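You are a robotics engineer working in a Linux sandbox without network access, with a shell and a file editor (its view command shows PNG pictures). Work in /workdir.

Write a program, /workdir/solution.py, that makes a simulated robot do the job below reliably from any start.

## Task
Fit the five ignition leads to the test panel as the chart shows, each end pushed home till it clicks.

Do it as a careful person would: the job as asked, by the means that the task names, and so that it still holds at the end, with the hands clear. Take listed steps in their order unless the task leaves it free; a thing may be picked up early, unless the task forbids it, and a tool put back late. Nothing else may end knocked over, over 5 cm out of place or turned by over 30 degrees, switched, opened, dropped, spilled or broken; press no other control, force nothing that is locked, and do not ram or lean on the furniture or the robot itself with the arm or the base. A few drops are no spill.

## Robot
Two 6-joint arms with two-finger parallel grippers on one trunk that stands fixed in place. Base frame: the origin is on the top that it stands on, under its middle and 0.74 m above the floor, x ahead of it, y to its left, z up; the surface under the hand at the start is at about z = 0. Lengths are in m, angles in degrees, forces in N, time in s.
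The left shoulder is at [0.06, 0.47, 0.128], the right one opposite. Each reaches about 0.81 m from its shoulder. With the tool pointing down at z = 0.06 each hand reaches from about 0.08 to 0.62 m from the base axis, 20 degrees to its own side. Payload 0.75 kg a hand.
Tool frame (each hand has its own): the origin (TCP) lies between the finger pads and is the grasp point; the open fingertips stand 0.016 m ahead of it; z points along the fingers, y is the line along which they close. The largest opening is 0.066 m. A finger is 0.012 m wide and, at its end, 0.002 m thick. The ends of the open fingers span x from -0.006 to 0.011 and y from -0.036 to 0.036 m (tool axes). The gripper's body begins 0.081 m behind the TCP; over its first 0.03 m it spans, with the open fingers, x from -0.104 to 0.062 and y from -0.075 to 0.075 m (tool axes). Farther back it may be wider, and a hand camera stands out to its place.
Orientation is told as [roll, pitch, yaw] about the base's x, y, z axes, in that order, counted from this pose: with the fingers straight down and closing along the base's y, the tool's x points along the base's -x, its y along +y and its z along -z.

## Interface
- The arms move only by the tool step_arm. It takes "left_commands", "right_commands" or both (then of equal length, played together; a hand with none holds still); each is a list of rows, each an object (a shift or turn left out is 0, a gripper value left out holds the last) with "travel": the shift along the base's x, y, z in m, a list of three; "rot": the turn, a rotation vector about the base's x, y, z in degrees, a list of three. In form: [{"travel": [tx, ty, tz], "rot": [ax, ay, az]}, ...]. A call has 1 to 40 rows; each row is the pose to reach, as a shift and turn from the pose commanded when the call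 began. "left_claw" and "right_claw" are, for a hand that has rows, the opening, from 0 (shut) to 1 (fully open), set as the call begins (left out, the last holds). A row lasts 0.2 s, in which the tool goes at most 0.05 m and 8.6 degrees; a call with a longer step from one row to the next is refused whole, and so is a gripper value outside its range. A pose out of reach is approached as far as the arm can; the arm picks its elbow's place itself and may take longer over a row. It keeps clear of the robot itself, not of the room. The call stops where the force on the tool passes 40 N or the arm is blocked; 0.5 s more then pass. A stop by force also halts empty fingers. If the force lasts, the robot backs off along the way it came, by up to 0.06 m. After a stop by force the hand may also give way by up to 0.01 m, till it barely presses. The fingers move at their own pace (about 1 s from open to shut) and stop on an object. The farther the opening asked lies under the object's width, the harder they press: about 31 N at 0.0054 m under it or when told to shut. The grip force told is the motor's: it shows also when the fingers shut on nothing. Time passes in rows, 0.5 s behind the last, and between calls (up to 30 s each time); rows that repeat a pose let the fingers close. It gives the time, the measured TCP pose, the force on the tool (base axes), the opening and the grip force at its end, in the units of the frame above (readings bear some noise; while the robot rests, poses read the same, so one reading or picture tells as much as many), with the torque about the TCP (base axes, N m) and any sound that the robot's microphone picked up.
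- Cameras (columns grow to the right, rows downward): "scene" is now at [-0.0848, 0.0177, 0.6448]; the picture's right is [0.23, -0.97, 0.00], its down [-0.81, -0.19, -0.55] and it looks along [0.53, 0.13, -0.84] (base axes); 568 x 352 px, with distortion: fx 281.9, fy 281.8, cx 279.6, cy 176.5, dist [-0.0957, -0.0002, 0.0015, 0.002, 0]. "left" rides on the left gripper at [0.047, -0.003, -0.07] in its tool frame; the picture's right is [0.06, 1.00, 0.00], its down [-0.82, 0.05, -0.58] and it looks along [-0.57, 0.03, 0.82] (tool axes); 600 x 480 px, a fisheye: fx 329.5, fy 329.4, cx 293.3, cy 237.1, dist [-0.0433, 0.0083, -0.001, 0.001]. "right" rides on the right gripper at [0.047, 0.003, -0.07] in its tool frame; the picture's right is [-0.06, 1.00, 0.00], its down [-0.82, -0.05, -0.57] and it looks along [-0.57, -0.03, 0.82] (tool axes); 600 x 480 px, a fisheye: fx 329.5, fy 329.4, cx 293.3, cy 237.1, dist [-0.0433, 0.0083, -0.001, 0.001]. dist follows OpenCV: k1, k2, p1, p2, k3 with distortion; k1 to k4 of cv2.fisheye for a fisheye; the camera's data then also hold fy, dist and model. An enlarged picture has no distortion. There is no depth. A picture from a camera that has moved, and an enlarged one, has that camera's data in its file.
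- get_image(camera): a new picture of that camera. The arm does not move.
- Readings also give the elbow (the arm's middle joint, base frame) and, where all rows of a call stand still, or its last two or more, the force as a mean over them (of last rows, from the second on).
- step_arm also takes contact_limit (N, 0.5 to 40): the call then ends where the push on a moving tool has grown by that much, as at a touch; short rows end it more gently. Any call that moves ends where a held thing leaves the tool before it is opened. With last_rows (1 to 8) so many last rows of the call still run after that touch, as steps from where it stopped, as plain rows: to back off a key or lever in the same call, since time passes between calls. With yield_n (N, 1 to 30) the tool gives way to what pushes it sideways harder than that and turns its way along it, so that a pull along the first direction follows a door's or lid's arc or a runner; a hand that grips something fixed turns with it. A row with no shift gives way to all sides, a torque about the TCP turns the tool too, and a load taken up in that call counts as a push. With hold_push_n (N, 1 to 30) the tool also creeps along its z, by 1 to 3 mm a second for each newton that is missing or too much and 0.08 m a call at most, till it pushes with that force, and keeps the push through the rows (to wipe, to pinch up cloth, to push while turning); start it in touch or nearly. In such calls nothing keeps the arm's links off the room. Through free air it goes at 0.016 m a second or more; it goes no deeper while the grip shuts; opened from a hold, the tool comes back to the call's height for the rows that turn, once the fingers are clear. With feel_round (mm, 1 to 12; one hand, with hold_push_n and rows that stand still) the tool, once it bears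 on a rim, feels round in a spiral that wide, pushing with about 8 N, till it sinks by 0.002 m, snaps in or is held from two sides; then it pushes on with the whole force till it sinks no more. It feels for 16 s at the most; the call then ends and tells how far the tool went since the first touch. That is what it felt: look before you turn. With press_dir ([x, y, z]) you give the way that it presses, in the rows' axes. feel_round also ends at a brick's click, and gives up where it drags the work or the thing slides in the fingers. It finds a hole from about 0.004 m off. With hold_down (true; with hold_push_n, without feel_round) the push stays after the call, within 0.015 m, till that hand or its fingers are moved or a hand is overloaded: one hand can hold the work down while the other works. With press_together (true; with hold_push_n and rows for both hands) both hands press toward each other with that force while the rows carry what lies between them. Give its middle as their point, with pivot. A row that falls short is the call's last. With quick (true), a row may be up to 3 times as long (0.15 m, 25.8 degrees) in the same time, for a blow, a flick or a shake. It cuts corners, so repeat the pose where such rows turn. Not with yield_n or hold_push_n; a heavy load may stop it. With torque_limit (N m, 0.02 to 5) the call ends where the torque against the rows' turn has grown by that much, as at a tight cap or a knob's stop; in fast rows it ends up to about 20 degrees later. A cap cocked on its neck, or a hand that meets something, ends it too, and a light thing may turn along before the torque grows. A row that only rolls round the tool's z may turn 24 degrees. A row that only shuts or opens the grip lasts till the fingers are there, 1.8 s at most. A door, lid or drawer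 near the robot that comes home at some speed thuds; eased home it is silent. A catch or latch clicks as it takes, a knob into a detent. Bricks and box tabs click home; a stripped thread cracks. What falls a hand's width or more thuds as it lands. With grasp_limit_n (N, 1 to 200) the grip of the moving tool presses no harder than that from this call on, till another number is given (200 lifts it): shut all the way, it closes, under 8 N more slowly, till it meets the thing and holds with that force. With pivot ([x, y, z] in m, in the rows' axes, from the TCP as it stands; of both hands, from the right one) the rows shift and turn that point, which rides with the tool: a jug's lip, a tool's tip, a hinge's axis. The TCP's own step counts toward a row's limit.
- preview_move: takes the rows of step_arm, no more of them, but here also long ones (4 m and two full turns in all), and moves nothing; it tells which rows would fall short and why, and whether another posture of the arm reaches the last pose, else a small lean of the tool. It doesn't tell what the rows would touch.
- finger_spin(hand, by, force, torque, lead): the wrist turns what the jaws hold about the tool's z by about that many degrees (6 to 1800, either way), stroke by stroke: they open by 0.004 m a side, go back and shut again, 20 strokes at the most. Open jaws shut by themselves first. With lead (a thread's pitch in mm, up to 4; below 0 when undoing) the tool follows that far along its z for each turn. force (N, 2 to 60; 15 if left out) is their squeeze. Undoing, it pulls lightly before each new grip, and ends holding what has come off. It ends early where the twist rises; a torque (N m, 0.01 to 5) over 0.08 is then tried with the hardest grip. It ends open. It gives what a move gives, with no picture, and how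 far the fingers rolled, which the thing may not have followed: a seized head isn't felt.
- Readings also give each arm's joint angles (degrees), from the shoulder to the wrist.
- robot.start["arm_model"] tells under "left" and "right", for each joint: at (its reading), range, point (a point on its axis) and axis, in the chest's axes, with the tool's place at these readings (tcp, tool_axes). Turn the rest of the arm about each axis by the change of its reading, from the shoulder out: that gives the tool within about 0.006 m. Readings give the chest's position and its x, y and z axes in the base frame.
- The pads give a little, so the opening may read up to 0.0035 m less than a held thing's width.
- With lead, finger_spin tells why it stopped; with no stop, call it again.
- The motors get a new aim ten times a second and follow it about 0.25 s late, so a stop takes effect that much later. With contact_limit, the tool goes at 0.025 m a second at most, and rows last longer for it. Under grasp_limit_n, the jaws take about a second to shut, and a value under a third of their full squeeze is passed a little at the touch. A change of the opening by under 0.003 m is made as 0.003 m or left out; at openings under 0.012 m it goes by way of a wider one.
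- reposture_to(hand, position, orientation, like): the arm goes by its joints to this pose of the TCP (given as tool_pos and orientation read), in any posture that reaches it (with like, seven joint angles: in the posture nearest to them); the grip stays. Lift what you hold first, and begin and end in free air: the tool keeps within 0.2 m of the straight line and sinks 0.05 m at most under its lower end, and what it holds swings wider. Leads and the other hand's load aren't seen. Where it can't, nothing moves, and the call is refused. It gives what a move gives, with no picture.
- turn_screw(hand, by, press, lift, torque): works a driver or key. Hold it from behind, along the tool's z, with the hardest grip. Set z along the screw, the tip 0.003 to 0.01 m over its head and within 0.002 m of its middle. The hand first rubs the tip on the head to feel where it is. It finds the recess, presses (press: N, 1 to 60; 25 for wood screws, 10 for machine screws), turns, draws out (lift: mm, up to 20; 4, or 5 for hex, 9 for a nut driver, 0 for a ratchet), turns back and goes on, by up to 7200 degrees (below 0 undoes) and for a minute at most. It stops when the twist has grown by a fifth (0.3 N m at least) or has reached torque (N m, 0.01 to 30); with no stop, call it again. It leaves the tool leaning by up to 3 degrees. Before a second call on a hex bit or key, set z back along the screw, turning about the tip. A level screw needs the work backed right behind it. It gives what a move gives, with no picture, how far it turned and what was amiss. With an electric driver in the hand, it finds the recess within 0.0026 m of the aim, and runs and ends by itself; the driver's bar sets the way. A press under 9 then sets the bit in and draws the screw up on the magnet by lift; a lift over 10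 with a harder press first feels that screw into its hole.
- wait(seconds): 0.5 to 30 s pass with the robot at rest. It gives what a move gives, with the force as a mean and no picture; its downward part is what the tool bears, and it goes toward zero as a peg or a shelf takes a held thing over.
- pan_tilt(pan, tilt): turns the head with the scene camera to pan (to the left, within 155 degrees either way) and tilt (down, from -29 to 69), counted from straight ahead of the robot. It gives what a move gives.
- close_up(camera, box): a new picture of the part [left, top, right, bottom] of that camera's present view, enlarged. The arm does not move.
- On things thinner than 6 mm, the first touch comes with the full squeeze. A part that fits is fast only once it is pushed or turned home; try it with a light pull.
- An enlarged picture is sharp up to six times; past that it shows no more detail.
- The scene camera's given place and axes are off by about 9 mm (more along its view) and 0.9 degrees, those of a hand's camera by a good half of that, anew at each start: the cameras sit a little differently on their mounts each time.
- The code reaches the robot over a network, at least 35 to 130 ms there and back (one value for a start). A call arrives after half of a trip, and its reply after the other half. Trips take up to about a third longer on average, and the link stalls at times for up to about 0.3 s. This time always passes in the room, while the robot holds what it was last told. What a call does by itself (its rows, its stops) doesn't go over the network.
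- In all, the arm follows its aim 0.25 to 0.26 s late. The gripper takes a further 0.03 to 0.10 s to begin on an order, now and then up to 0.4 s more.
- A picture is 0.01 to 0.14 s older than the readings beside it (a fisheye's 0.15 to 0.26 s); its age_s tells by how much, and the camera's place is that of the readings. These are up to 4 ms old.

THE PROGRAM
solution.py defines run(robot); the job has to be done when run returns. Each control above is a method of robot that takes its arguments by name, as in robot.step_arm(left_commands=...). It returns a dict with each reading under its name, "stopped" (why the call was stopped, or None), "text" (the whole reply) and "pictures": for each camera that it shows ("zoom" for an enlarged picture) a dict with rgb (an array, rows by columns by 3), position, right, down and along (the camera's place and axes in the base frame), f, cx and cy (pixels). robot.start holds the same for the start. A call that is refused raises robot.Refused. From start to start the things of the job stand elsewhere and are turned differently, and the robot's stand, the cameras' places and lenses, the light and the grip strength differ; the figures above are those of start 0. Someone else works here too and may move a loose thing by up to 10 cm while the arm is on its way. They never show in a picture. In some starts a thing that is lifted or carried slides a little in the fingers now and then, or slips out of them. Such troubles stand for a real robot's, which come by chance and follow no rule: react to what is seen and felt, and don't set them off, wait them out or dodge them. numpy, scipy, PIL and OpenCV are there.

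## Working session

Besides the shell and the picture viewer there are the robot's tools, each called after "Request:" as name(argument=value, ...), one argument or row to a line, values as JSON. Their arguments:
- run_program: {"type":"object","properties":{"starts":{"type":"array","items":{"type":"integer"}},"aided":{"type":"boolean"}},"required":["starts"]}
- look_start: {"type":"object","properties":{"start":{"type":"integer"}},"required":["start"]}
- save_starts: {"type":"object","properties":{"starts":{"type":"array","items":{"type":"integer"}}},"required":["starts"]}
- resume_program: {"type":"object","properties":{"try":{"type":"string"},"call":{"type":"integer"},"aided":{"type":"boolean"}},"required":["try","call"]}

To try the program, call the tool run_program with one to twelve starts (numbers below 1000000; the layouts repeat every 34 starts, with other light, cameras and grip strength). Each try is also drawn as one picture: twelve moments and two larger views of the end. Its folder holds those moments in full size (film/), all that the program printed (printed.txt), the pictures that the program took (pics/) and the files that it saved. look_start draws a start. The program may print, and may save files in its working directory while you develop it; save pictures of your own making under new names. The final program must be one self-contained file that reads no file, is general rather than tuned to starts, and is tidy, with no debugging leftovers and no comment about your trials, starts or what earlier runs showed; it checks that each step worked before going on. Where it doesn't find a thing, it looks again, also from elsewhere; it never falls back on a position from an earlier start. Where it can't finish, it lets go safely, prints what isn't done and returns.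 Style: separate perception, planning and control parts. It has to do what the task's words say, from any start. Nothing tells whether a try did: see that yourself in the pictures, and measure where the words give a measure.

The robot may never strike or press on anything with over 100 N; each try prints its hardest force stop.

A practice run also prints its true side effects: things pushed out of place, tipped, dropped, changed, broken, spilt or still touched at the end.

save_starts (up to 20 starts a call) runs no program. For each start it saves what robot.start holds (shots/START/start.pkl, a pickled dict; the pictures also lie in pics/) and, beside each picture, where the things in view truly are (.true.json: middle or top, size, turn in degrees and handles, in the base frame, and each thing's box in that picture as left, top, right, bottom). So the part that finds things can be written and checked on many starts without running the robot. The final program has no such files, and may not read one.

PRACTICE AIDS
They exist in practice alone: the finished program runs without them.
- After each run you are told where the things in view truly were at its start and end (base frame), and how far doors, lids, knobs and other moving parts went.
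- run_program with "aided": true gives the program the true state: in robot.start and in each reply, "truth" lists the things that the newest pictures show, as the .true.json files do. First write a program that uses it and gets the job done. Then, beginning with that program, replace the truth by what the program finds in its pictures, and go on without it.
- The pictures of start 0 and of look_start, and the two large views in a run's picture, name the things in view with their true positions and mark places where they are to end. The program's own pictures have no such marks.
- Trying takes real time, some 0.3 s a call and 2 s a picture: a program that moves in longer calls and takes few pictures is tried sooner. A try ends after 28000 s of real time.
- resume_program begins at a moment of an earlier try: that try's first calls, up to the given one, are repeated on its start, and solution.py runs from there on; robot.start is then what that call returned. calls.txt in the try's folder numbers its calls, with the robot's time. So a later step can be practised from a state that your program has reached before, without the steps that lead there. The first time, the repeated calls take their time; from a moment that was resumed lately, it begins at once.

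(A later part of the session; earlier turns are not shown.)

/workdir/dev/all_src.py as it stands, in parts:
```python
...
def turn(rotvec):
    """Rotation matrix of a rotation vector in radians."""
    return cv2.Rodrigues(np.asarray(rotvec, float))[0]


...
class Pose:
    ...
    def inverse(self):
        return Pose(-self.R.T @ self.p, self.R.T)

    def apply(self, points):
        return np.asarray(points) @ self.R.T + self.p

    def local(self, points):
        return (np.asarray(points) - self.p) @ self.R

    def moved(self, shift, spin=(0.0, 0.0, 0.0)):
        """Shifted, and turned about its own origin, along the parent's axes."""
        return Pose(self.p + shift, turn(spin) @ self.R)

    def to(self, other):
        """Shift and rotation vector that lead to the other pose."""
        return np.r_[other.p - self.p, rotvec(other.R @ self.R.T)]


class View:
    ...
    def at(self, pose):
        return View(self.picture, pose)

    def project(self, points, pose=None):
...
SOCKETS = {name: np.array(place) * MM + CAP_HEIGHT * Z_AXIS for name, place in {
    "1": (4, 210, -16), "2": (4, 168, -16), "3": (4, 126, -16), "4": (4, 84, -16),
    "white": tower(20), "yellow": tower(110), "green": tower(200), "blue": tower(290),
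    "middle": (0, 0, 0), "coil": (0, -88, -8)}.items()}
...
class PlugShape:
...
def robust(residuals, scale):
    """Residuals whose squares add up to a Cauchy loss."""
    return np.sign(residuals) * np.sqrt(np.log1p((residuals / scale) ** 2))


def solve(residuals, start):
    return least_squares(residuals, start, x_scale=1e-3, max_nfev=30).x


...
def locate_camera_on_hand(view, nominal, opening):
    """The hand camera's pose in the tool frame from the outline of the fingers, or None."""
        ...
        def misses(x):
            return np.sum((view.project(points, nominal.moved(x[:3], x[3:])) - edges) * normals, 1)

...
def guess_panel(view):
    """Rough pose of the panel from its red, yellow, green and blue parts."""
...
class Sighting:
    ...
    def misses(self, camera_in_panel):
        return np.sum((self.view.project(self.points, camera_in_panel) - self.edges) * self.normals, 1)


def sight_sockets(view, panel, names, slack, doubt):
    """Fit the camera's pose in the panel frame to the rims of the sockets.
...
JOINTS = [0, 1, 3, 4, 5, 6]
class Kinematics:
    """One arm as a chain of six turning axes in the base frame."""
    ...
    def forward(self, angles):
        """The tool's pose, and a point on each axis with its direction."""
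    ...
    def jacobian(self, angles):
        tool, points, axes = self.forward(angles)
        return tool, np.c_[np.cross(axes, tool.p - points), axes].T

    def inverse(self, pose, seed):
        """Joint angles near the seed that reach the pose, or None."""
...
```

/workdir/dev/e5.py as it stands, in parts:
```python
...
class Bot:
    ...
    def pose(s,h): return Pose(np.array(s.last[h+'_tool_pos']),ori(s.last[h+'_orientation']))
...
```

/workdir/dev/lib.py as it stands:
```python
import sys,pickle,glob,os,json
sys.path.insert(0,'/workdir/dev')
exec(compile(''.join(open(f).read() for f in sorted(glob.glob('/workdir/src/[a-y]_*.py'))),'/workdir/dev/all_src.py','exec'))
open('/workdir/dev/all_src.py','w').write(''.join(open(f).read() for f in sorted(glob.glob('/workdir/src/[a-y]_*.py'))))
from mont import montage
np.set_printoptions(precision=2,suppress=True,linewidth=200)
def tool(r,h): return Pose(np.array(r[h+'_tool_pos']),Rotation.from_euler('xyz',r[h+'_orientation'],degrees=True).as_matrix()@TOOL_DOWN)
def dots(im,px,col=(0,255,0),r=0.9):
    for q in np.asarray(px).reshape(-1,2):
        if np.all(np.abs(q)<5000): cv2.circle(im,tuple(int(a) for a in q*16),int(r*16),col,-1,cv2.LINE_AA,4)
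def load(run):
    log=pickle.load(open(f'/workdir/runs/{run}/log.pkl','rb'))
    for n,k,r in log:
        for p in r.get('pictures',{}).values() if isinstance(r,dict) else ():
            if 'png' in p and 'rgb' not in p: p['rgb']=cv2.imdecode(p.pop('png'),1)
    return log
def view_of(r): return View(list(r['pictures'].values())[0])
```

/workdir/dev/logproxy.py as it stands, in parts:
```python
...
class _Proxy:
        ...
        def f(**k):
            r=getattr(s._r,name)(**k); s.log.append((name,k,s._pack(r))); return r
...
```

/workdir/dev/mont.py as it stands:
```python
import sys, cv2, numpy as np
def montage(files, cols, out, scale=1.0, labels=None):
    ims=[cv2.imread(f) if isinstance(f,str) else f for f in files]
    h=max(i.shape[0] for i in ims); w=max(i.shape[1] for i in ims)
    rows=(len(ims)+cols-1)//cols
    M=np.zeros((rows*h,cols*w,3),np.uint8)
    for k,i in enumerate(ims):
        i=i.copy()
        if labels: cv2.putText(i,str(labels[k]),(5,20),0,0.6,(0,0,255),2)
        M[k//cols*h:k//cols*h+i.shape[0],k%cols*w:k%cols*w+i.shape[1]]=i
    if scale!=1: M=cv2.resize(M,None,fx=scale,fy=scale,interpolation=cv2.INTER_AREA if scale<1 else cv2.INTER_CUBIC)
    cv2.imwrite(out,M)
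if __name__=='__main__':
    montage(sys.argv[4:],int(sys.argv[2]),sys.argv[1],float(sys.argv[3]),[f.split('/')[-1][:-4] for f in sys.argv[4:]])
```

View /workdir/view/m1.png

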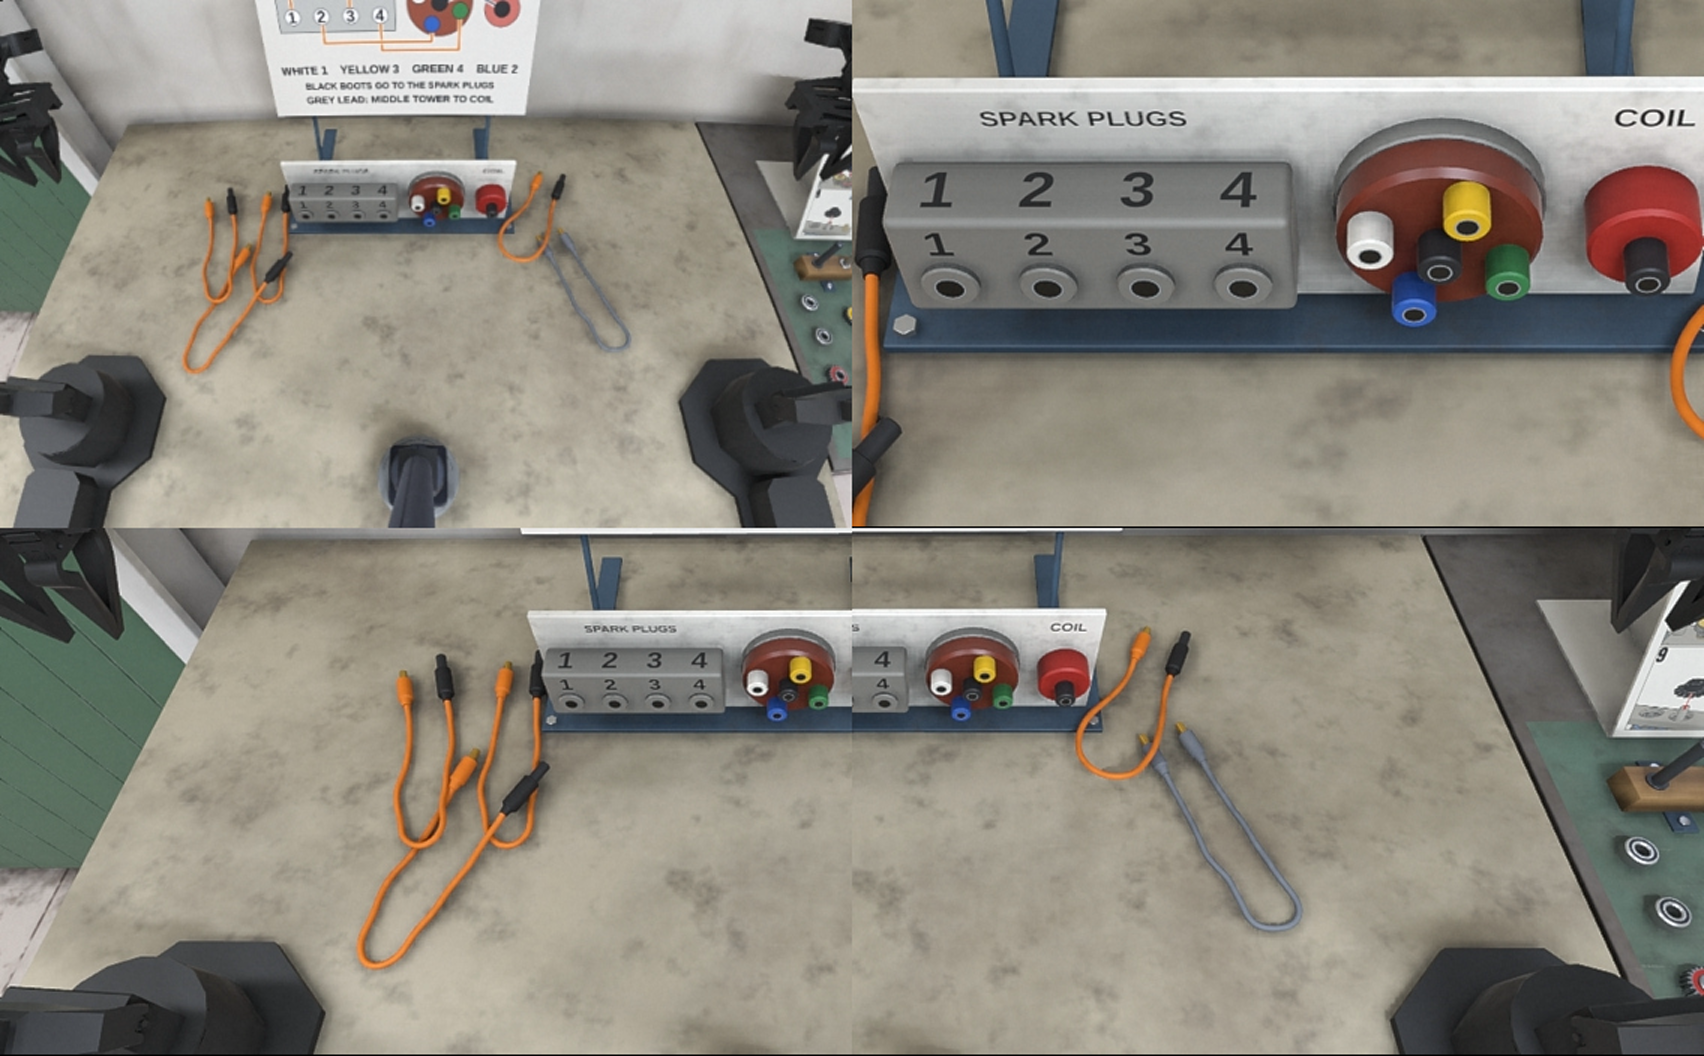

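```bash
cd /workdir && cat > dev/k1.py <<'E'
import sys; sys.path.insert(0,'/workdir/dev')
from lib import *
OUT={}
for st in (2,12,15,26,27,29):
    log=load(f'008_start{st}'); S=log[0][2]
    v=view_of(log[3][2]); panel=guess_panel(v); z=view_of(log[4][2])
    o=sight_sockets(z,panel,list(SOCKETS),0.025,(0.01,0.05))
    rel=z.pose@o[0].inverse(); mid=rel.apply(SOCKETS['middle']); panel=Pose(np.r_[mid[:2],0],np.eye(3))
    print('start',st,'mid',mid*1000)
    last=None; mount={}; nom={}; rows=[]; prev=None; ims=[]
    for n,k,r in log:
        if 'left_tool_pos' in r: prev=last; last=r
        if n=='close_up' and k['camera']!='scene':
            h=k['camera']; V=view_of(r); T=tool(last,h)
            if k['box'][0]==170:
                nom[h]=T.inverse()@V.pose; mount[h]=locate_camera_on_hand(V,nom[h],last[h+'_opening'])
                d=nom[h].to(mount[h]); print(h,'mount',d[:3]*1000,np.degrees(d[3:]))
            elif k['box'][0]==100:
                V=V.at(T@mount[h])
                o=sight_sockets(V,panel,list(SOCKETS),0.03,(0.012,0.05))
                im=V.rgb[:,:,::-1].copy()
                if o is None: print('  none'); ims.append(im); continue
                dots(im,V.project(o[1].points,o[0])); ims.append(im)
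                Tt=panel@o[0]@mount[h].inverse(); d=T.to(Tt)
                print('  ',d[:3]*1000,np.degrees(d[3:]),o[1].names,round(np.std(o[1].misses(o[0])),2))
                s=o[1]; s.view.picture={k:v for k,v in s.view.picture.items() if k!='rgb'}; s.view.rgb=None
                rows.append(dict(h=h,T=(T.p,T.R),q=np.radians(last[h+'_joint angles'])[JOINTS],qp=np.radians(prev[h+'_joint angles'])[JOINTS],cam=(o[0].p,o[0].R),names=s.names,points=s.points,edges=s.edges,normals=s.normals,f=V.f,c=V.centre))
    OUT[st]=dict(start={k:v for k,v in S.items() if k!='pictures'},panel=panel.p,mount={h:(m.p,m.R) for h,m in mount.items()},nom={h:(m.p,m.R) for h,m in nom.items()},rows=rows)
    montage(ims,6,f'view/k{st}.png',0.5)
pickle.dump(OUT,open('dev/k1.pkl','wb'))
E
python dev/k1.py
```

```text
start 2 mid [382.49 -27.27  49.86]
left mount [ 6.79 -6.75 -5.57] [ 0.06  0.08 -0.56]
   [ 4.19  7.15 -2.27] [-0.86  2.78  3.32] ['2', '3', '4', 'yellow', 'green', 'blue', 'middle'] 0.24
   [ 7.09  8.75 -3.13] [-1.44  2.47  2.91] ['3', '4', 'blue', 'middle'] 0.21
   [ 2.49  8.28 -5.9 ] [-1.42 -0.92  3.37] ['1', '4'] 0.24
  none
   [ 7.59  7.85 -2.28] [-0.93  2.51  3.62] ['4', 'green', 'blue', 'middle'] 0.2
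   [ 2.62  6.1  -2.58] [-0.91  2.14  4.99] ['blue', 'middle'] 0.22
   [13.78  6.88 -2.99] [0.12 1.3  3.81] ['1'] 0.16
   [ 1.19  0.73 -0.13] [-1.95  3.11  2.61] ['1', '2'] 0.1
   [ 9.78 11.03 -6.35] [-0.23 -0.03  4.84] ['1', '2'] 0.14
right mount [ 0.25  0.45 -0.94] [0.42 0.87 0.06]
   [ 5.17 -1.55  2.35] [-1.84 -2.15  1.96] ['1', '2', '3', '4', 'white', 'yellow', 'green', 'blue', 'middle', 'coil'] 0.27
   [ 4.91 -1.53  1.83] [-1.99 -2.33  2.13] ['2', '3', '4', 'blue', 'middle', 'coil'] 0.19
   [2.36 2.75 3.05] [-3.29 -2.84  0.66] ['blue', 'coil'] 0.21
   [ 4.75 -1.64  1.64] [-1.96 -2.46  2.26] ['2', '3', '4', 'blue', 'middle', 'coil'] 0.19
   [ 4.94 -1.23  0.01] [-1.8  -2.5   2.42] ['1', '2', '3', '4'] 0.18
   [ 4.84 -1.09  1.68] [-1.76 -2.33  2.33] ['2', '3', '4', 'blue', 'middle'] 0.2
   [3.23 0.91 3.52] [-2.18 -2.01  2.01] ['yellow', 'green', 'coil'] 0.23
   [ 5.67 -4.02  0.48] [-1.69 -1.82  2.47] ['white', 'yellow', 'green', 'blue'] 0.23
   [4.28 0.75 4.29] [-1.77 -2.76  1.94] ['2', '3', '4', 'white', 'yellow', 'green', 'blue', 'middle'] 0.26
start 12 mid [ 325.26 -124.75   75.37]
left mount [-6.68 -2.35  6.1 ] [-0.05  0.34 -1.01]
   [-7.25  0.46  4.24] [-1.73  0.7  -0.79] ['3', '4', 'white', 'yellow', 'green', 'blue', 'middle'] 0.24
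   [-8.15 -1.16  4.36] [-1.55  0.5  -0.43] ['3', '4', 'green', 'blue', 'middle'] 0.19
   [-10.17  -2.5   -1.61] [-1.09 -2.74  0.28] ['1', '2'] 0.25
   [-5.29  1.24  2.12] [-2.41  0.38 -1.79] ['3', 'blue', 'middle'] 0.2
   [-7.64 -0.88  4.71] [-1.62  0.27 -0.41] ['4', 'green', 'blue', 'coil'] 0.25
   [-5.05  1.62  2.11] [-2.39  0.34 -1.83] ['3', 'blue', 'middle'] 0.2
   [-2.42 -4.65  1.6 ] [-0.41  0.9   0.16] ['1'] 0.1
   [-6.85 -1.15  2.63] [-2.18  0.62 -0.58] ['1', '2', '3', '4'] 0.13
   [-4.48 -7.   -4.38] [-0.42 -1.    2.03] ['2', '3'] 0.18
right mount [-5.99  4.83  6.55] [0.39 0.21 0.05]
   [-9.17  2.05  2.36] [ 3.45  1.11 -3.75] ['1', '2', '3', '4', 'yellow', 'green', 'blue', 'middle'] 0.22
   [-9.95  2.38  2.16] [ 3.37  0.55 -3.93] ['2', '3', '4', 'green', 'blue', 'middle'] 0.21
   [-0.51  9.3   2.39] [ 1.76  1.3  -3.39] ['4'] 0.13
   [-9.33  2.04  2.23] [ 3.42  0.7  -3.99] ['2', '3', '4', 'green', 'blue', 'middle'] 0.19
   [-0.4   7.63  3.88] [ 1.79  2.29 -2.95] ['2'] 0.15
   [-9.5   1.95  2.31] [ 3.44  0.75 -3.99] ['2', '3', '4', 'green', 'blue', 'middle'] 0.2
   [-8.65 -0.47  3.45] [ 0.33  1.67 -0.63] ['coil'] 0.15
   [-8.06  3.34  4.34] [ 2.73  1.19 -4.23] ['yellow', 'green', 'blue', 'middle', 'coil'] 0.3
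   [-9.58  1.17 -0.26] [ 3.83  0.54 -3.11] ['2', '3', 'yellow', 'green', 'blue', 'middle', 'coil'] 0.29
start 15 mid [430.89 -19.77  87.04]
left mount [-5.87 -5.85 -0.15] [-0.32  0.36 -0.44]
   [1.79 6.01 1.15] [ 1.37 -1.49 -2.  ] ['3', 'yellow', 'green', 'blue', 'middle'] 0.27
   [ 4.43  7.31 -0.81] [ 0.65 -1.71 -3.21] ['3', 'blue', 'middle'] 0.19
   [-0.12  4.74 -1.79] [ 1.2  -4.54 -2.4 ] ['1', '2'] 0.24
   [ 4.39  7.82 -1.1 ] [ 0.77 -1.63 -3.27] ['3', 'blue', 'middle'] 0.19
   [2.12 5.6  0.06] [ 1.25 -1.64 -2.31] ['4', 'green', 'blue', 'middle'] 0.23
   [ 4.68  6.82 -0.91] [ 0.48 -1.67 -3.43] ['3', 'blue', 'middle'] 0.2
   [ 7.72  5.36 -2.11] [ 0.66 -2.05 -3.75] ['1', '2'] 0.14
   [ 3.43  5.94 -0.4 ] [ 1.04 -1.04 -1.99] ['1', '2', '3'] 0.1
   [1.66 4.66 1.61] [ 1.44 -1.56 -2.22] ['2', '3', 'green', 'blue'] 0.18
right mount [ 8.24  5.92 -5.84] [0.32 0.17 0.44]
   [-0.03 -5.29 -2.92] [ 4.51  4.89 -2.6 ] ['yellow', 'blue', 'middle'] 0.33
   [-2.15 -1.14 -0.92] [ 4.41  4.21 -5.85] ['2', '3', '4', 'green', 'blue', 'middle'] 0.22
   [-1.86 -1.62 -7.01] [ 5.44  2.06 -5.12] ['4', 'blue'] 0.25
   [-1.77 -1.44 -1.32] [ 4.41  4.35 -5.81] ['2', '3', '4', 'yellow', 'green', 'blue', 'middle'] 0.24
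   [ 0.96 -2.14  0.68] [ 4.32  5.   -5.89] ['1', '2', '3', 'middle'] 0.19
   [-1.64 -0.55 -1.23] [ 4.61  4.04 -5.95] ['2', '3', '4', 'green', 'blue', 'middle'] 0.2
   [ -5.04 -16.51  -2.14] [ 0.78  0.51 -1.05] ['2', 'coil'] 0.26
   [2.5  1.84 6.02] [ 4.1   5.32 -3.81] ['yellow', 'green'] 0.27
   [-1.9  -6.07 -9.64] [ 3.69  3.24 -5.53] ['3', '4', 'yellow', 'green', 'middle', 'coil'] 0.35
start 26 mid [341.99 -76.46  80.63]
left mount [-0.86 -1.21 -4.56] [-0.07 -0.2  -0.33]
   [ 19.84  -5.14 -12.25] [ 2.74 -0.47 -1.51] ['blue', 'middle'] 0.35
   [ 10.49 -10.57   8.22] [-0.32 -3.46 -1.65] ['1', '3', '4', 'white', 'yellow', 'green', 'blue', 'middle'] 0.28
   [ 13.03 -10.2    6.66] [-0.56 -4.41 -2.36] ['2', '4'] 0.17
   [ 10.71 -10.61   7.82] [-0.33 -3.63 -1.71] ['1', '3', '4', 'white', 'green', 'blue', 'middle'] 0.28
   [  8.14 -10.77   7.62] [-0.36 -3.19 -1.76] ['4', 'green', 'blue', 'middle', 'coil'] 0.29
   [ 10.43 -10.88   7.81] [-0.36 -3.51 -1.75] ['3', '4', 'green', 'blue', 'middle'] 0.23
   [  7.55 -14.     8.63] [-0.82 -1.93 -3.1 ] ['1', '2'] 0.12
   [11.02 -6.15 -7.76] [2.08 0.36 0.65] ['2', '3'] 0.15
   [11.33 17.23 12.77] [ 1.39 -2.5   0.56] ['2'] 0.15
right mount [ 1.01 -1.27  1.44] [0.47 0.08 0.02]
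   [4.14 4.25 4.15] [2.85 1.39 1.03] ['1', '2', '3', '4', 'white', 'yellow', 'green', 'blue', 'middle', 'coil'] 0.3
   [4.18 4.58 4.1 ] [2.87 1.16 0.74] ['2', '3', '4', 'yellow', 'blue', 'middle', 'coil'] 0.25
   [3.62 4.96 1.9 ] [2.92 1.16 0.84] ['4', 'green', 'blue'] 0.19
   [4.38 4.2  3.49] [2.97 1.18 0.89] ['2', '3', '4', 'blue', 'middle'] 0.2
   [5.48 3.52 6.04] [2.95 1.59 0.75] ['1', '2', '3', '4'] 0.17
   [4.09 4.73 3.89] [2.94 0.89 0.82] ['2', '3', '4', 'blue', 'middle'] 0.21
   [-1.25  4.92  4.41] [2.09 1.61 0.02] ['yellow', 'green', 'coil'] 0.23
   [4.87 5.64 5.84] [3.4  0.39 0.59] ['white', 'yellow', 'green', 'blue'] 0.21
   [ 1.46  2.56 -2.36] [1.39 2.78 1.1 ] ['2', '3', 'white', 'yellow', 'green', 'blue', 'middle'] 0.3
start 27 mid [370.79 -29.22  65.83]
left mount [-6.43 -1.86  3.28] [-0.65  0.25 -0.27]
   [-10.26  -3.17   3.37] [-1.38  0.67 -0.16] ['3', '4', 'yellow', 'green', 'blue', 'middle'] 0.25
   [-10.12  -3.79   3.57] [-1.31  0.59  0.09] ['3', '4', 'green', 'blue', 'middle'] 0.22
   [-11.83  -4.65  -0.76] [-1.13 -1.45  0.35] ['1', '2'] 0.22
   [-8.8  -1.86  1.94] [-1.94  0.32 -0.87] ['3', 'blue', 'middle'] 0.21
   [-9.68 -3.34  3.93] [-1.33  0.45  0.07] ['4', 'green', 'blue', 'coil'] 0.25
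   [-10.83  -4.16   3.02] [-1.29  0.19  0.16] ['3', '4', 'green', 'blue'] 0.19
   [-5.33 -5.21  2.15] [-0.44  0.68 -0.25] ['1'] 0.1
   [-8.33 -5.31  6.86] [-1.66  1.79  0.07] ['1', '2', '3', '4'] 0.09
   [-8.15 -1.98  0.08] [0.   0.9  0.05] ['2'] 0.1
right mount [2.43 5.51 2.81] [ 0.49 -0.32  0.19]
   [-10.73  -5.31   2.71] [ 2.1   2.45 -2.21] ['1', '2', '3', '4', 'white', 'yellow', 'green', 'blue', 'middle'] 0.27
   [-10.07  -5.62   2.76] [ 2.2   2.35 -2.42] ['2', '3', '4', 'yellow', 'green', 'blue', 'middle'] 0.24
   [-12.03  -5.05   1.43] [ 2.16  1.6  -2.72] ['4', 'blue', 'coil'] 0.23
   [-10.09  -5.83   2.13] [ 2.24  2.2  -2.39] ['2', '3', '4', 'yellow', 'green', 'blue', 'middle'] 0.25
   [-8.78 -6.44  3.02] [ 2.24  2.48 -2.42] ['1', '2', '3', 'yellow', 'blue', 'middle'] 0.24
   [-10.46  -5.54   2.32] [ 2.23  2.15 -2.54] ['2', '3', '4', 'green', 'blue', 'middle'] 0.2
   [-16.89 -11.6    5.  ] [-0.03  1.65 -1.3 ] ['coil'] 0.17
   [-12.    -2.55   4.74] [ 2.08  2.25 -2.21] ['yellow', 'green', 'blue', 'coil'] 0.23
   [-10.    -7.21   1.85] [ 1.8   2.81 -2.37] ['3', '4', 'yellow', 'green', 'middle', 'coil'] 0.31
start 29 mid [ 332.53 -106.53   80.89]
left mount [  5.13  -3.51 -11.43] [-0.32  0.11  0.03]
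   [ 4.51 20.69  2.81] [ 0.73 -0.67 -1.62] ['1', '2', '3', '4', 'white', 'yellow', 'green', 'blue', 'middle'] 0.27
   [ 5.79 20.85  1.96] [ 0.37 -0.84 -2.06] ['3', '4', 'white', 'blue', 'middle'] 0.25
   [ 4.26 19.61  1.22] [ 0.41 -1.76 -1.88] ['1', '4'] 0.2
   [ 4.6  20.78  2.7 ] [ 0.7  -0.8  -1.72] ['2', '3', '4', 'white', 'blue', 'middle'] 0.26
   [ 4.54 20.74  2.48] [ 0.86 -0.98 -1.47] ['4', 'yellow', 'green', 'blue', 'middle'] 0.27
   [ 6.41 19.97  1.65] [ 0.18 -0.9  -2.26] ['3', 'blue', 'middle'] 0.24
   [ 3.65 14.51  2.76] [ 0.52 -0.26  0.8 ] ['1'] 0.11
   [ 4.75 18.02  8.32] [ 1.17  0.76 -0.94] ['1', '2', '3'] 0.12
   [ 4.63 19.5   4.24] [ 0.92 -0.64 -1.46] ['2', '3', 'blue', 'middle'] 0.21
right mount [ 5.41 -5.79 -7.79] [ 0.59 -0.05  0.19]
   [  2.91 -17.66   2.08] [-0.21 -1.22  3.72] ['2', '3', '4'] 0.18
   [  6.76 -15.37  -1.3 ] [ 0.44 -1.42  4.63] ['2', '3', '4'] 0.25
   [-0.38 24.92  2.45] [-0.57 -1.81  3.56] ['3', '4', 'green', 'middle'] 0.24
   [  7.15 -15.37  -2.24] [ 0.3  -1.62  4.77] ['2', '3', '4'] 0.26
   [  0.6  -17.28   0.27] [-0.08 -3.07  4.04] ['2', '3', '4'] 0.16
   [  6.75 -14.95  -1.45] [ 0.52 -1.5   4.72] ['2', '3', '4'] 0.29
   [-9.71 -2.56 -0.05] [-2.5  -0.75  1.58] ['green', 'middle'] 0.3
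   [-10.51   7.38  21.79] [-2.69 -2.55 -2.96] ['white', 'yellow', 'green'] 0.3
   [-3.16 -7.12 -0.25] [-0.44  0.5   0.83] ['2'] 0.14
```

```bash
cd /workdir && cat > dev/k2.py <<'E'
import sys; sys.path.insert(0,'/workdir/dev')
from lib import *
D=pickle.load(open('dev/k1.pkl','rb'))
d=D[2]; print(d['start']['arm_model']['left'])
for st,d in D.items():
    K={h:Kinematics(d['start'],h) for h in('left','right')}
    e=np.array([K[r['h']].forward(r['q'])[0].to(Pose(*r['T'])) for r in d['rows']])
    print(st,abs(e[:,:3]).max(0)*1000,np.degrees(abs(e[:,3:]).max(0)))
E
python dev/k2.py
```

```text
{'at': [29.29, -11.96, 0.0, 86.24, 0.12, 106.51, 29.18], 'range': [[-175.0, 175.0], [-104.0, 70.0], [0.0, 0.0], [2.0, 178.0], [-175.0, 175.0], [-105.0, 126.0], [-175.0, 175.0]], 'point': [[0.06, 0.47, -0.048], [0.06, 0.47, 0.0], [0.06, 0.47, 0.0], [0.0566, 0.4719, 0.3059], [0.2245, 0.3777, 0.36], [0.3084, 0.3306, 0.3871], [0.3071, 0.3312, 0.2824]], 'axis': [[0.0, 0.0, -1.0], [0.4892, 0.8721, 0.0], [0.0, 0.0, 0.0], [0.4892, 0.8721, 0.0], [-0.8395, 0.471, -0.2709], [0.4897, 0.8719, -0.002], [0.0131, -0.0051, 0.9999]], 'slides': [False, False, False, False, False, False, False], 'tcp': [0.3059, 0.3316, 0.1874], 'tool_axes': [[-0.9999, 0.0016, 0.0123], [0.0017, 1.0, 0.0051], [-0.0123, 0.0051, -0.9999]]}
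2 [0.45 0.58 0.7 ] [0.11 0.1  0.12]
12 [0.51 0.51 0.59] [0.09 0.07 0.08]
15 [0.63 0.69 0.79] [0.13 0.07 0.1 ]
26 [0.3  0.68 0.69] [0.11 0.08 0.13]
27 [0.8  0.43 0.51] [0.08 0.07 0.1 ]
29 [0.52 0.48 0.64] [0.11 0.08 0.09]
```

View /workdir/view/k29.png

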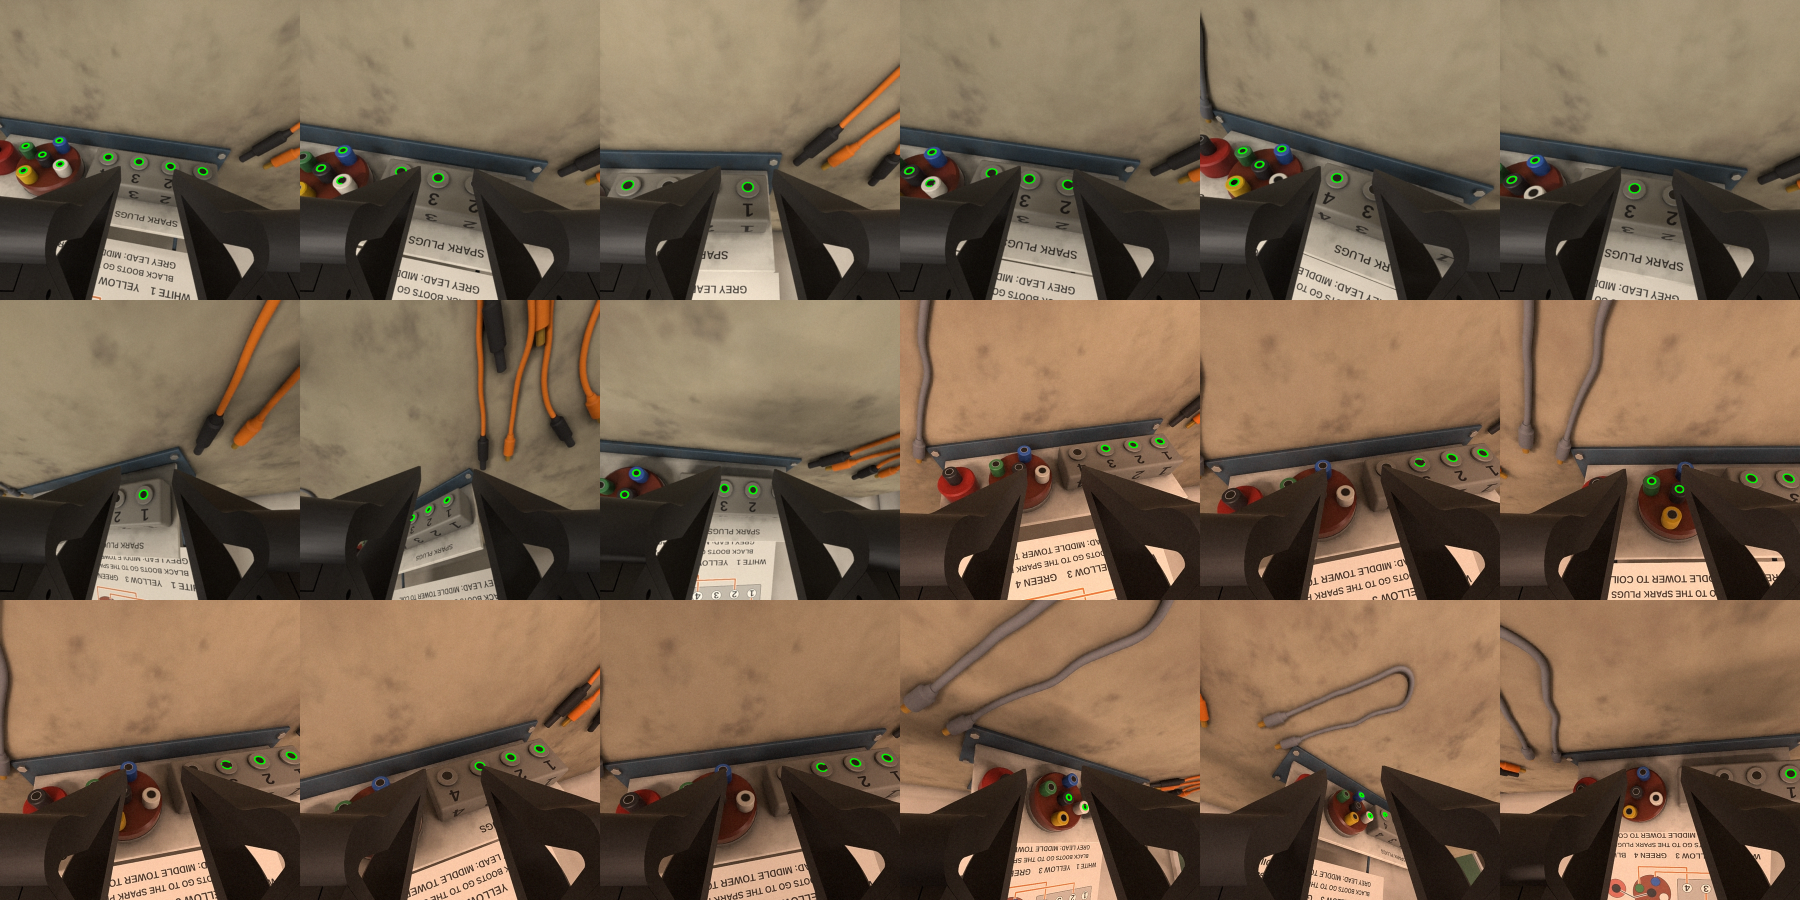

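```bash
cd /workdir && cat > dev/k3.py <<'E'
import sys; sys.path.insert(0,'/workdir/dev')
from lib import *
D=pickle.load(open('dev/k1.pkl','rb'))
# second pass: per arm constant correction from the best sighting, then re-sight all
OUT={}
for st,d in D.items():
    log=load(f'008_start{st}'); panel=Pose(d['panel'],np.eye(3))
    corr={}
    for h in('left','right'):
        rows=[r for r in d['rows'] if r['h']==h]; r=max(rows,key=lambda r:len(r['names']))
        m=Pose(*d['mount'][h]); Tt=panel@Pose(*r['cam'])@m.inverse(); T=Pose(*r['T'])
        corr[h]=(Tt.p-T.p,T.R.T@Tt.R)
    if st==29: corr['right']=(corr['right'][0]*0+[4,24,0],corr['right'][1])
    last=None; rows=[]; ims=[]; hist=[]
    for n,k,r in log:
        if 'left_tool_pos' in r: prev=last; last=r
        if n=='close_up' and k['camera']!='scene' and k['box'][0]==100:
            h=k['camera']; V=view_of(r); T=tool(last,h); m=Pose(*d['mount'][h])
            V=V.at(Pose(T.p+corr[h][0],T.R@corr[h][1])@m)
            o=sight_sockets(V,panel,list(SOCKETS),0.014,(0.006,0.02))
            im=V.rgb[:,:,::-1].copy(); ims.append(im)
            if o is None: print('none'); continue
            dots(im,V.project(o[1].points,o[0])); s=o[1]
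            rows.append(dict(h=h,T=(T.p,T.R),q=np.radians(last[h+'_joint angles'])[JOINTS],qp=np.radians(prev[h+'_joint angles'])[JOINTS],cam=(o[0].p,o[0].R),names=s.names,points=s.points,edges=s.edges,normals=s.normals,f=V.f,c=V.centre))
    d['rows']=rows; montage(ims,6,f'view/k{st}.png',0.5)
pickle.dump(D,open('dev/k3.pkl','wb'))
E
python dev/k3.py
cat > dev/k4.py <<'E'
import sys; sys.path.insert(0,'/workdir/dev')
from lib import *
D=pickle.load(open('dev/k3.pkl','rb'))
def proj(r,cam,P):
    q=cam.local(P); return q[:,:2]/q[:,2:]*r['f']+r['c']
def fit(d,mode):
    K={h:Kinematics(d['start'],h) for h in('left','right')}
    rows=d['rows']; n=len(rows)
    J=[K[r['h']].jacobian(r['q'])[1] for r in rows]
    NP=24
    def pred(x,i):
        r=rows[i]; a=x[3+NP*(r['h']=='right'):][:NP]
        dq=a[:6]+a[6:12]*np.sign(r['q']-r['qp']); T=Pose(*r['T'])
        e=J[i]@dq; T=T.moved(e[:3],e[3:])@Pose(a[12:15],turn(a[15:18]))
        return Pose(np.r_[d['panel'][:2]+x[:2],0],turn([0,0,x[2]])).inverse()@T@Pose(*d['mount'][r['h']]).moved(a[18:21],a[21:24])
    sd={'j':(0.03,1e-6,1e-6,1e-6),'jb':(0.03,0.01,1e-6,1e-6),'t':(1e-6,1e-6,0.01,0.05),'jt':(0.03,1e-6,0.003,0.02),'jbt':(0.03,0.01,0.003,0.02)}[mode]
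    sp=np.r_[0.03,0.03,0.003,np.tile(np.r_[[sd[0]]*6,[sd[1]]*6,[sd[2]]*3,[sd[3]]*3,[0.0005]*3,[0.003]*3],2)]
    # information matrix per sighting
    W=[]
    for r in rows:
        c=Pose(*r['cam']); f=lambda z:np.sum((proj(r,c.moved(z[:3],z[3:]),r['points'])-r['edges'])*r['normals'],1)
        Jf=np.array([(f(np.eye(6)[k]*1e-5)-f(np.zeros(6)))/1e-5 for k in range(6)]).T/1.0
        H=Jf.T@Jf; z0=-np.linalg.solve(H+np.diag(1/np.array([.01]*3+[.05]*3)**2),Jf.T@f(np.zeros(6)))
        C=np.linalg.inv(H+np.eye(6)*1e-2)+np.diag([0.0004**2]*3+[0.003**2]*3)
        W.append((c.moved(z0[:3],z0[3:]),np.linalg.cholesky(np.linalg.inv(C)).T))
    def res(x): return np.concatenate([robust(W[i][1]@W[i][0].to(pred(x*sp,i)),3)*3 for i in range(n)]+[x])
    s=least_squares(res,np.zeros(len(sp))); x=s.x*sp
    errs=[]
    for i,r in enumerate(rows):
        c=Pose(*r['cam']); P=r['points'].mean(0); errs.append(np.r_[(pred(x,i).apply(c.local(P))-P)*1000,np.degrees(c.to(pred(x,i))[3:])])
    return x,s.cost,np.array(errs)
for st,d in D.items():
    for mode in('t','j','jt','jb','jbt'):
        x,c,e=fit(d,mode)
        print(st,mode,'cost %.0f'%c,'panel',x[:2]*1000,np.degrees(x[2]).round(2),'med err',np.median(abs(e),0))
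        if mode in('j','jbt'):
            for k in(0,1): a=x[3+24*k:][:24]; print('      off',np.degrees(a[:6]),'bl',np.degrees(a[6:12]),'t',a[12:15]*1000,np.degrees(a[15:18]))
E
python dev/k4.py
```

```text
none
none
none
none
none
none
none
none
none
none
none
2 t cost 127 panel [-7.27 -1.67] -0.01 med err [1.1  0.77 0.6  0.22 0.38 0.34]
2 j cost 20 panel [-4.71  0.41] 0.12 med err [0.32 0.3  0.28 0.14 0.23 0.08]
      off [-1.17 -0.34  0.11  2.83  1.21  1.16] bl [-0.  0. -0. -0.  0. -0.] t [-0.  0.  0.] [ 0. -0. -0.]
      off [ 0.65  0.01 -0.03 -2.07  0.69 -1.57] bl [-0.  0. -0. -0. -0. -0.] t [ 0. -0. -0.] [-0. -0. -0.]
2 jt cost 14 panel [-5.41  0.26] 0.09 med err [0.34 0.24 0.15 0.13 0.2  0.16]
2 jb cost 18 panel [-4.88  0.18] 0.12 med err [0.33 0.24 0.23 0.14 0.22 0.15]
2 jbt cost 14 panel [-5.65  0.29] 0.09 med err [0.3  0.19 0.15 0.13 0.15 0.18]
      off [-0.95 -0.41  0.13  2.98  1.32  0.78] bl [ 0.01 -0.01 -0.02 -0.05  0.02 -0.01] t [-1.28  0.92  0.95] [ 0.25 -0.43 -0.36]
      off [ 0.7   0.05 -0.05 -2.03  0.88 -1.05] bl [ 0.01  0.01 -0.02 -0.05 -0.02  0.03] t [ 0.06  0.04 -0.64] [-0.23 -0.45 -0.47]
12 t cost 75 panel [ 8.29 -0.78] 0.09 med err [0.5  0.5  0.69 0.14 0.24 0.21]
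12 j cost 24 panel [ 8.66 -0.16] 0.12 med err [0.21 0.22 0.3  0.09 0.34 0.08]
      off [-0.38 -0.75  0.19  1.06 -0.94 -0.67] bl [-0. -0. -0.  0.  0.  0.] t [-0.  0.  0.] [ 0. -0.  0.]
      off [-0.32 -0.54  0.14  0.99 -1.06  3.91] bl [-0.  0. -0.  0.  0. -0.] t [-0. -0. -0.] [-0. -0.  0.]
12 jt cost 15 panel [8.11 0.04] 0.01 med err [0.21 0.16 0.2  0.1  0.24 0.1 ]
12 jb cost 23 panel [ 8.5  -0.18] 0.12 med err [0.23 0.14 0.29 0.09 0.37 0.09]
12 jbt cost 15 panel [7.78 0.16] 0.01 med err [0.16 0.14 0.18 0.1  0.26 0.1 ]
      off [-0.23 -0.73  0.07  1.06 -0.79 -0.55] bl [-0.   -0.   -0.    0.02  0.02  0.01] t [-0.8   1.86  1.24] [ 0.49 -0.06  0.21]
      off [-0.28 -0.29  0.01  1.05 -0.92  2.81] bl [-0.02  0.01  0.    0.01  0.03 -0.02] t [ 0.12  0.03 -1.37] [-0.31 -0.39  1.27]
15 t cost 141 panel [-3.48 -1.29] 0.15 med err [0.64 1.27 0.77 0.13 0.27 0.48]
15 j cost 36 panel [ 1.95 -1.89] 0.21 med err [0.48 0.62 0.47 0.14 0.28 0.13]
      off [-0.12 -0.1   0.1  -1.17  0.02 -1.85] bl [ 0.  0. -0. -0. -0. -0.] t [-0.  0.  0.] [ 0. -0.  0.]
      off [-1.63 -0.53  0.16  4.99 -0.43  3.29] bl [-0.  0. -0. -0. -0. -0.] t [-0. -0. -0.] [-0. -0.  0.]
15 jt cost 26 panel [-0.04 -1.18] 0.15 med err [0.27 0.38 0.23 0.09 0.18 0.14]
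15 jb cost 30 panel [ 1.95 -2.06] 0.19 med err [0.38 0.34 0.46 0.16 0.26 0.17]
15 jbt cost 21 panel [ 0.25 -1.39] 0.13 med err [0.27 0.23 0.44 0.09 0.16 0.14]
      off [ 0.12 -0.16  0.06 -1.1   0.18 -1.29] bl [ 0.01 -0.03 -0.06 -0.06 -0.07 -0.04] t [-0.49  2.95  0.89] [ 0.21 -0.41  0.58]
      off [-1.4  -0.4   0.14  5.14 -0.27  2.43] bl [-0.   -0.02 -0.03 -0.07 -0.04 -0.03] t [-1.43 -0.44 -1.15] [-0.24 -0.36  1.13]
26 t cost 147 panel [-1.11  7.46] 0.24 med err [0.63 0.73 0.56 0.13 0.32 0.22]
26 j cost 85 panel [-5.6   4.77] 0.18 med err [0.34 0.22 0.26 0.08 0.28 0.08]
      off [ 0.94  0.01 -0.5  -4.03 -0.43  1.29] bl [ 0. -0. -0.  0. -0.  0.] t [-0.  0. -0.] [ 0.  0. -0.]
      off [-0.25 -0.33 -0.22  1.85 -2.37 -1.01] bl [ 0.  0. -0. -0. -0. -0.] t [-0.  0. -0.] [-0.  0. -0.]
26 jt cost 77 panel [-4.37  6.2 ] 0.17 med err [0.39 0.2  0.17 0.05 0.12 0.07]
26 jb cost 83 panel [-5.37  4.49] 0.16 med err [0.33 0.19 0.25 0.09 0.29 0.06]
26 jbt cost 75 panel [-4.05  6.05] 0.15 med err [0.4  0.34 0.34 0.09 0.1  0.08]
      off [ 0.84  0.03 -0.38 -3.59 -0.05  0.7 ] bl [ 0.01 -0.01  0.02  0.05 -0.09  0.04] t [-3.05 -1.   -0.1 ] [ 0.68 -0.33 -0.3 ]
      off [-0.44  0.29 -0.71  1.77 -1.54 -0.7 ] bl [ 0.   -0.01 -0.06 -0.04  0.06 -0.01] t [-0.84  2.84 -1.85] [-1.06  0.28 -0.32]
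27 t cost 97 panel [10.49  7.13] 0.11 med err [0.54 0.25 0.37 0.08 0.19 0.13]
27 j cost 14 panel [10.83  4.47] 0.07 med err [0.19 0.14 0.35 0.05 0.25 0.09]
      off [-0.44 -0.75  0.23  1.14 -0.53 -0.54] bl [-0. -0. -0.  0. -0.  0.] t [-0.  0.  0.] [ 0. -0.  0.]
      off [-0.79 -0.53 -0.03  2.37 -0.28  1.2 ] bl [-0.  0. -0.  0. -0. -0.] t [-0. -0. -0.] [-0.  0.  0.]
27 jt cost 9 panel [11.44  3.39] 0.05 med err [0.14 0.1  0.2  0.05 0.18 0.06]
27 jb cost 14 panel [11.06  4.34] 0.07 med err [0.23 0.05 0.33 0.06 0.25 0.09]
27 jbt cost 9 panel [11.58  3.26] 0.04 med err [0.15 0.06 0.21 0.06 0.2  0.05]
      off [-0.36 -0.41 -0.15  1.08 -0.34 -0.37] bl [-0.01 -0.02 -0.    0.03 -0.02 -0.02] t [-0.82  0.61  0.25] [ 0.43 -0.04  0.13]
      off [-0.83 -0.38 -0.04  2.35 -0.26  0.9 ] bl [-0.02 -0.    0.    0.01  0.   -0.03] t [-1.66 -1.09 -1.2 ] [-0.25  0.17  0.41]
29 t cost 18 panel [ -4.11 -20.15] 0.1 med err [0.37 0.54 0.25 0.25 0.15 0.16]
29 j cost 14 panel [ -5.43 -20.06] 0.01 med err [0.41 0.65 0.33 0.22 0.13 0.23]
      off [ 0.28 -0.3   0.11 -0.5   0.15 -1.46] bl [ 0.  0. -0.  0. -0. -0.] t [-0.  0. -0.] [ 0. -0.  0.]
      off [0. 0. 0. 0. 0. 0.] bl [0. 0. 0. 0. 0. 0.] t [0. 0. 0.] [0. 0. 0.]
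29 jt cost 11 panel [ -4.86 -18.1 ] 0.01 med err [0.34 0.65 0.23 0.22 0.09 0.25]
29 jb cost 10 panel [ -4.68 -19.6 ] 0.01 med err [0.36 0.36 0.53 0.12 0.11 0.16]
29 jbt cost 8 panel [ -3.34 -17.11] 0.0 med err [0.32 0.47 0.46 0.17 0.07 0.2 ]
      off [ 0.11 -0.47  0.32 -0.49  0.18 -1.11] bl [ 0.03 -0.03 -0.03 -0.04 -0.12 -0.01] t [-1.6   1.4   0.53] [ 0.31 -0.05  0.5 ]
      off [0. 0. 0. 0. 0. 0.] bl [0. 0. 0. 0. 0. 0.] t [0. 0. 0.] [0. 0. 0.]
```

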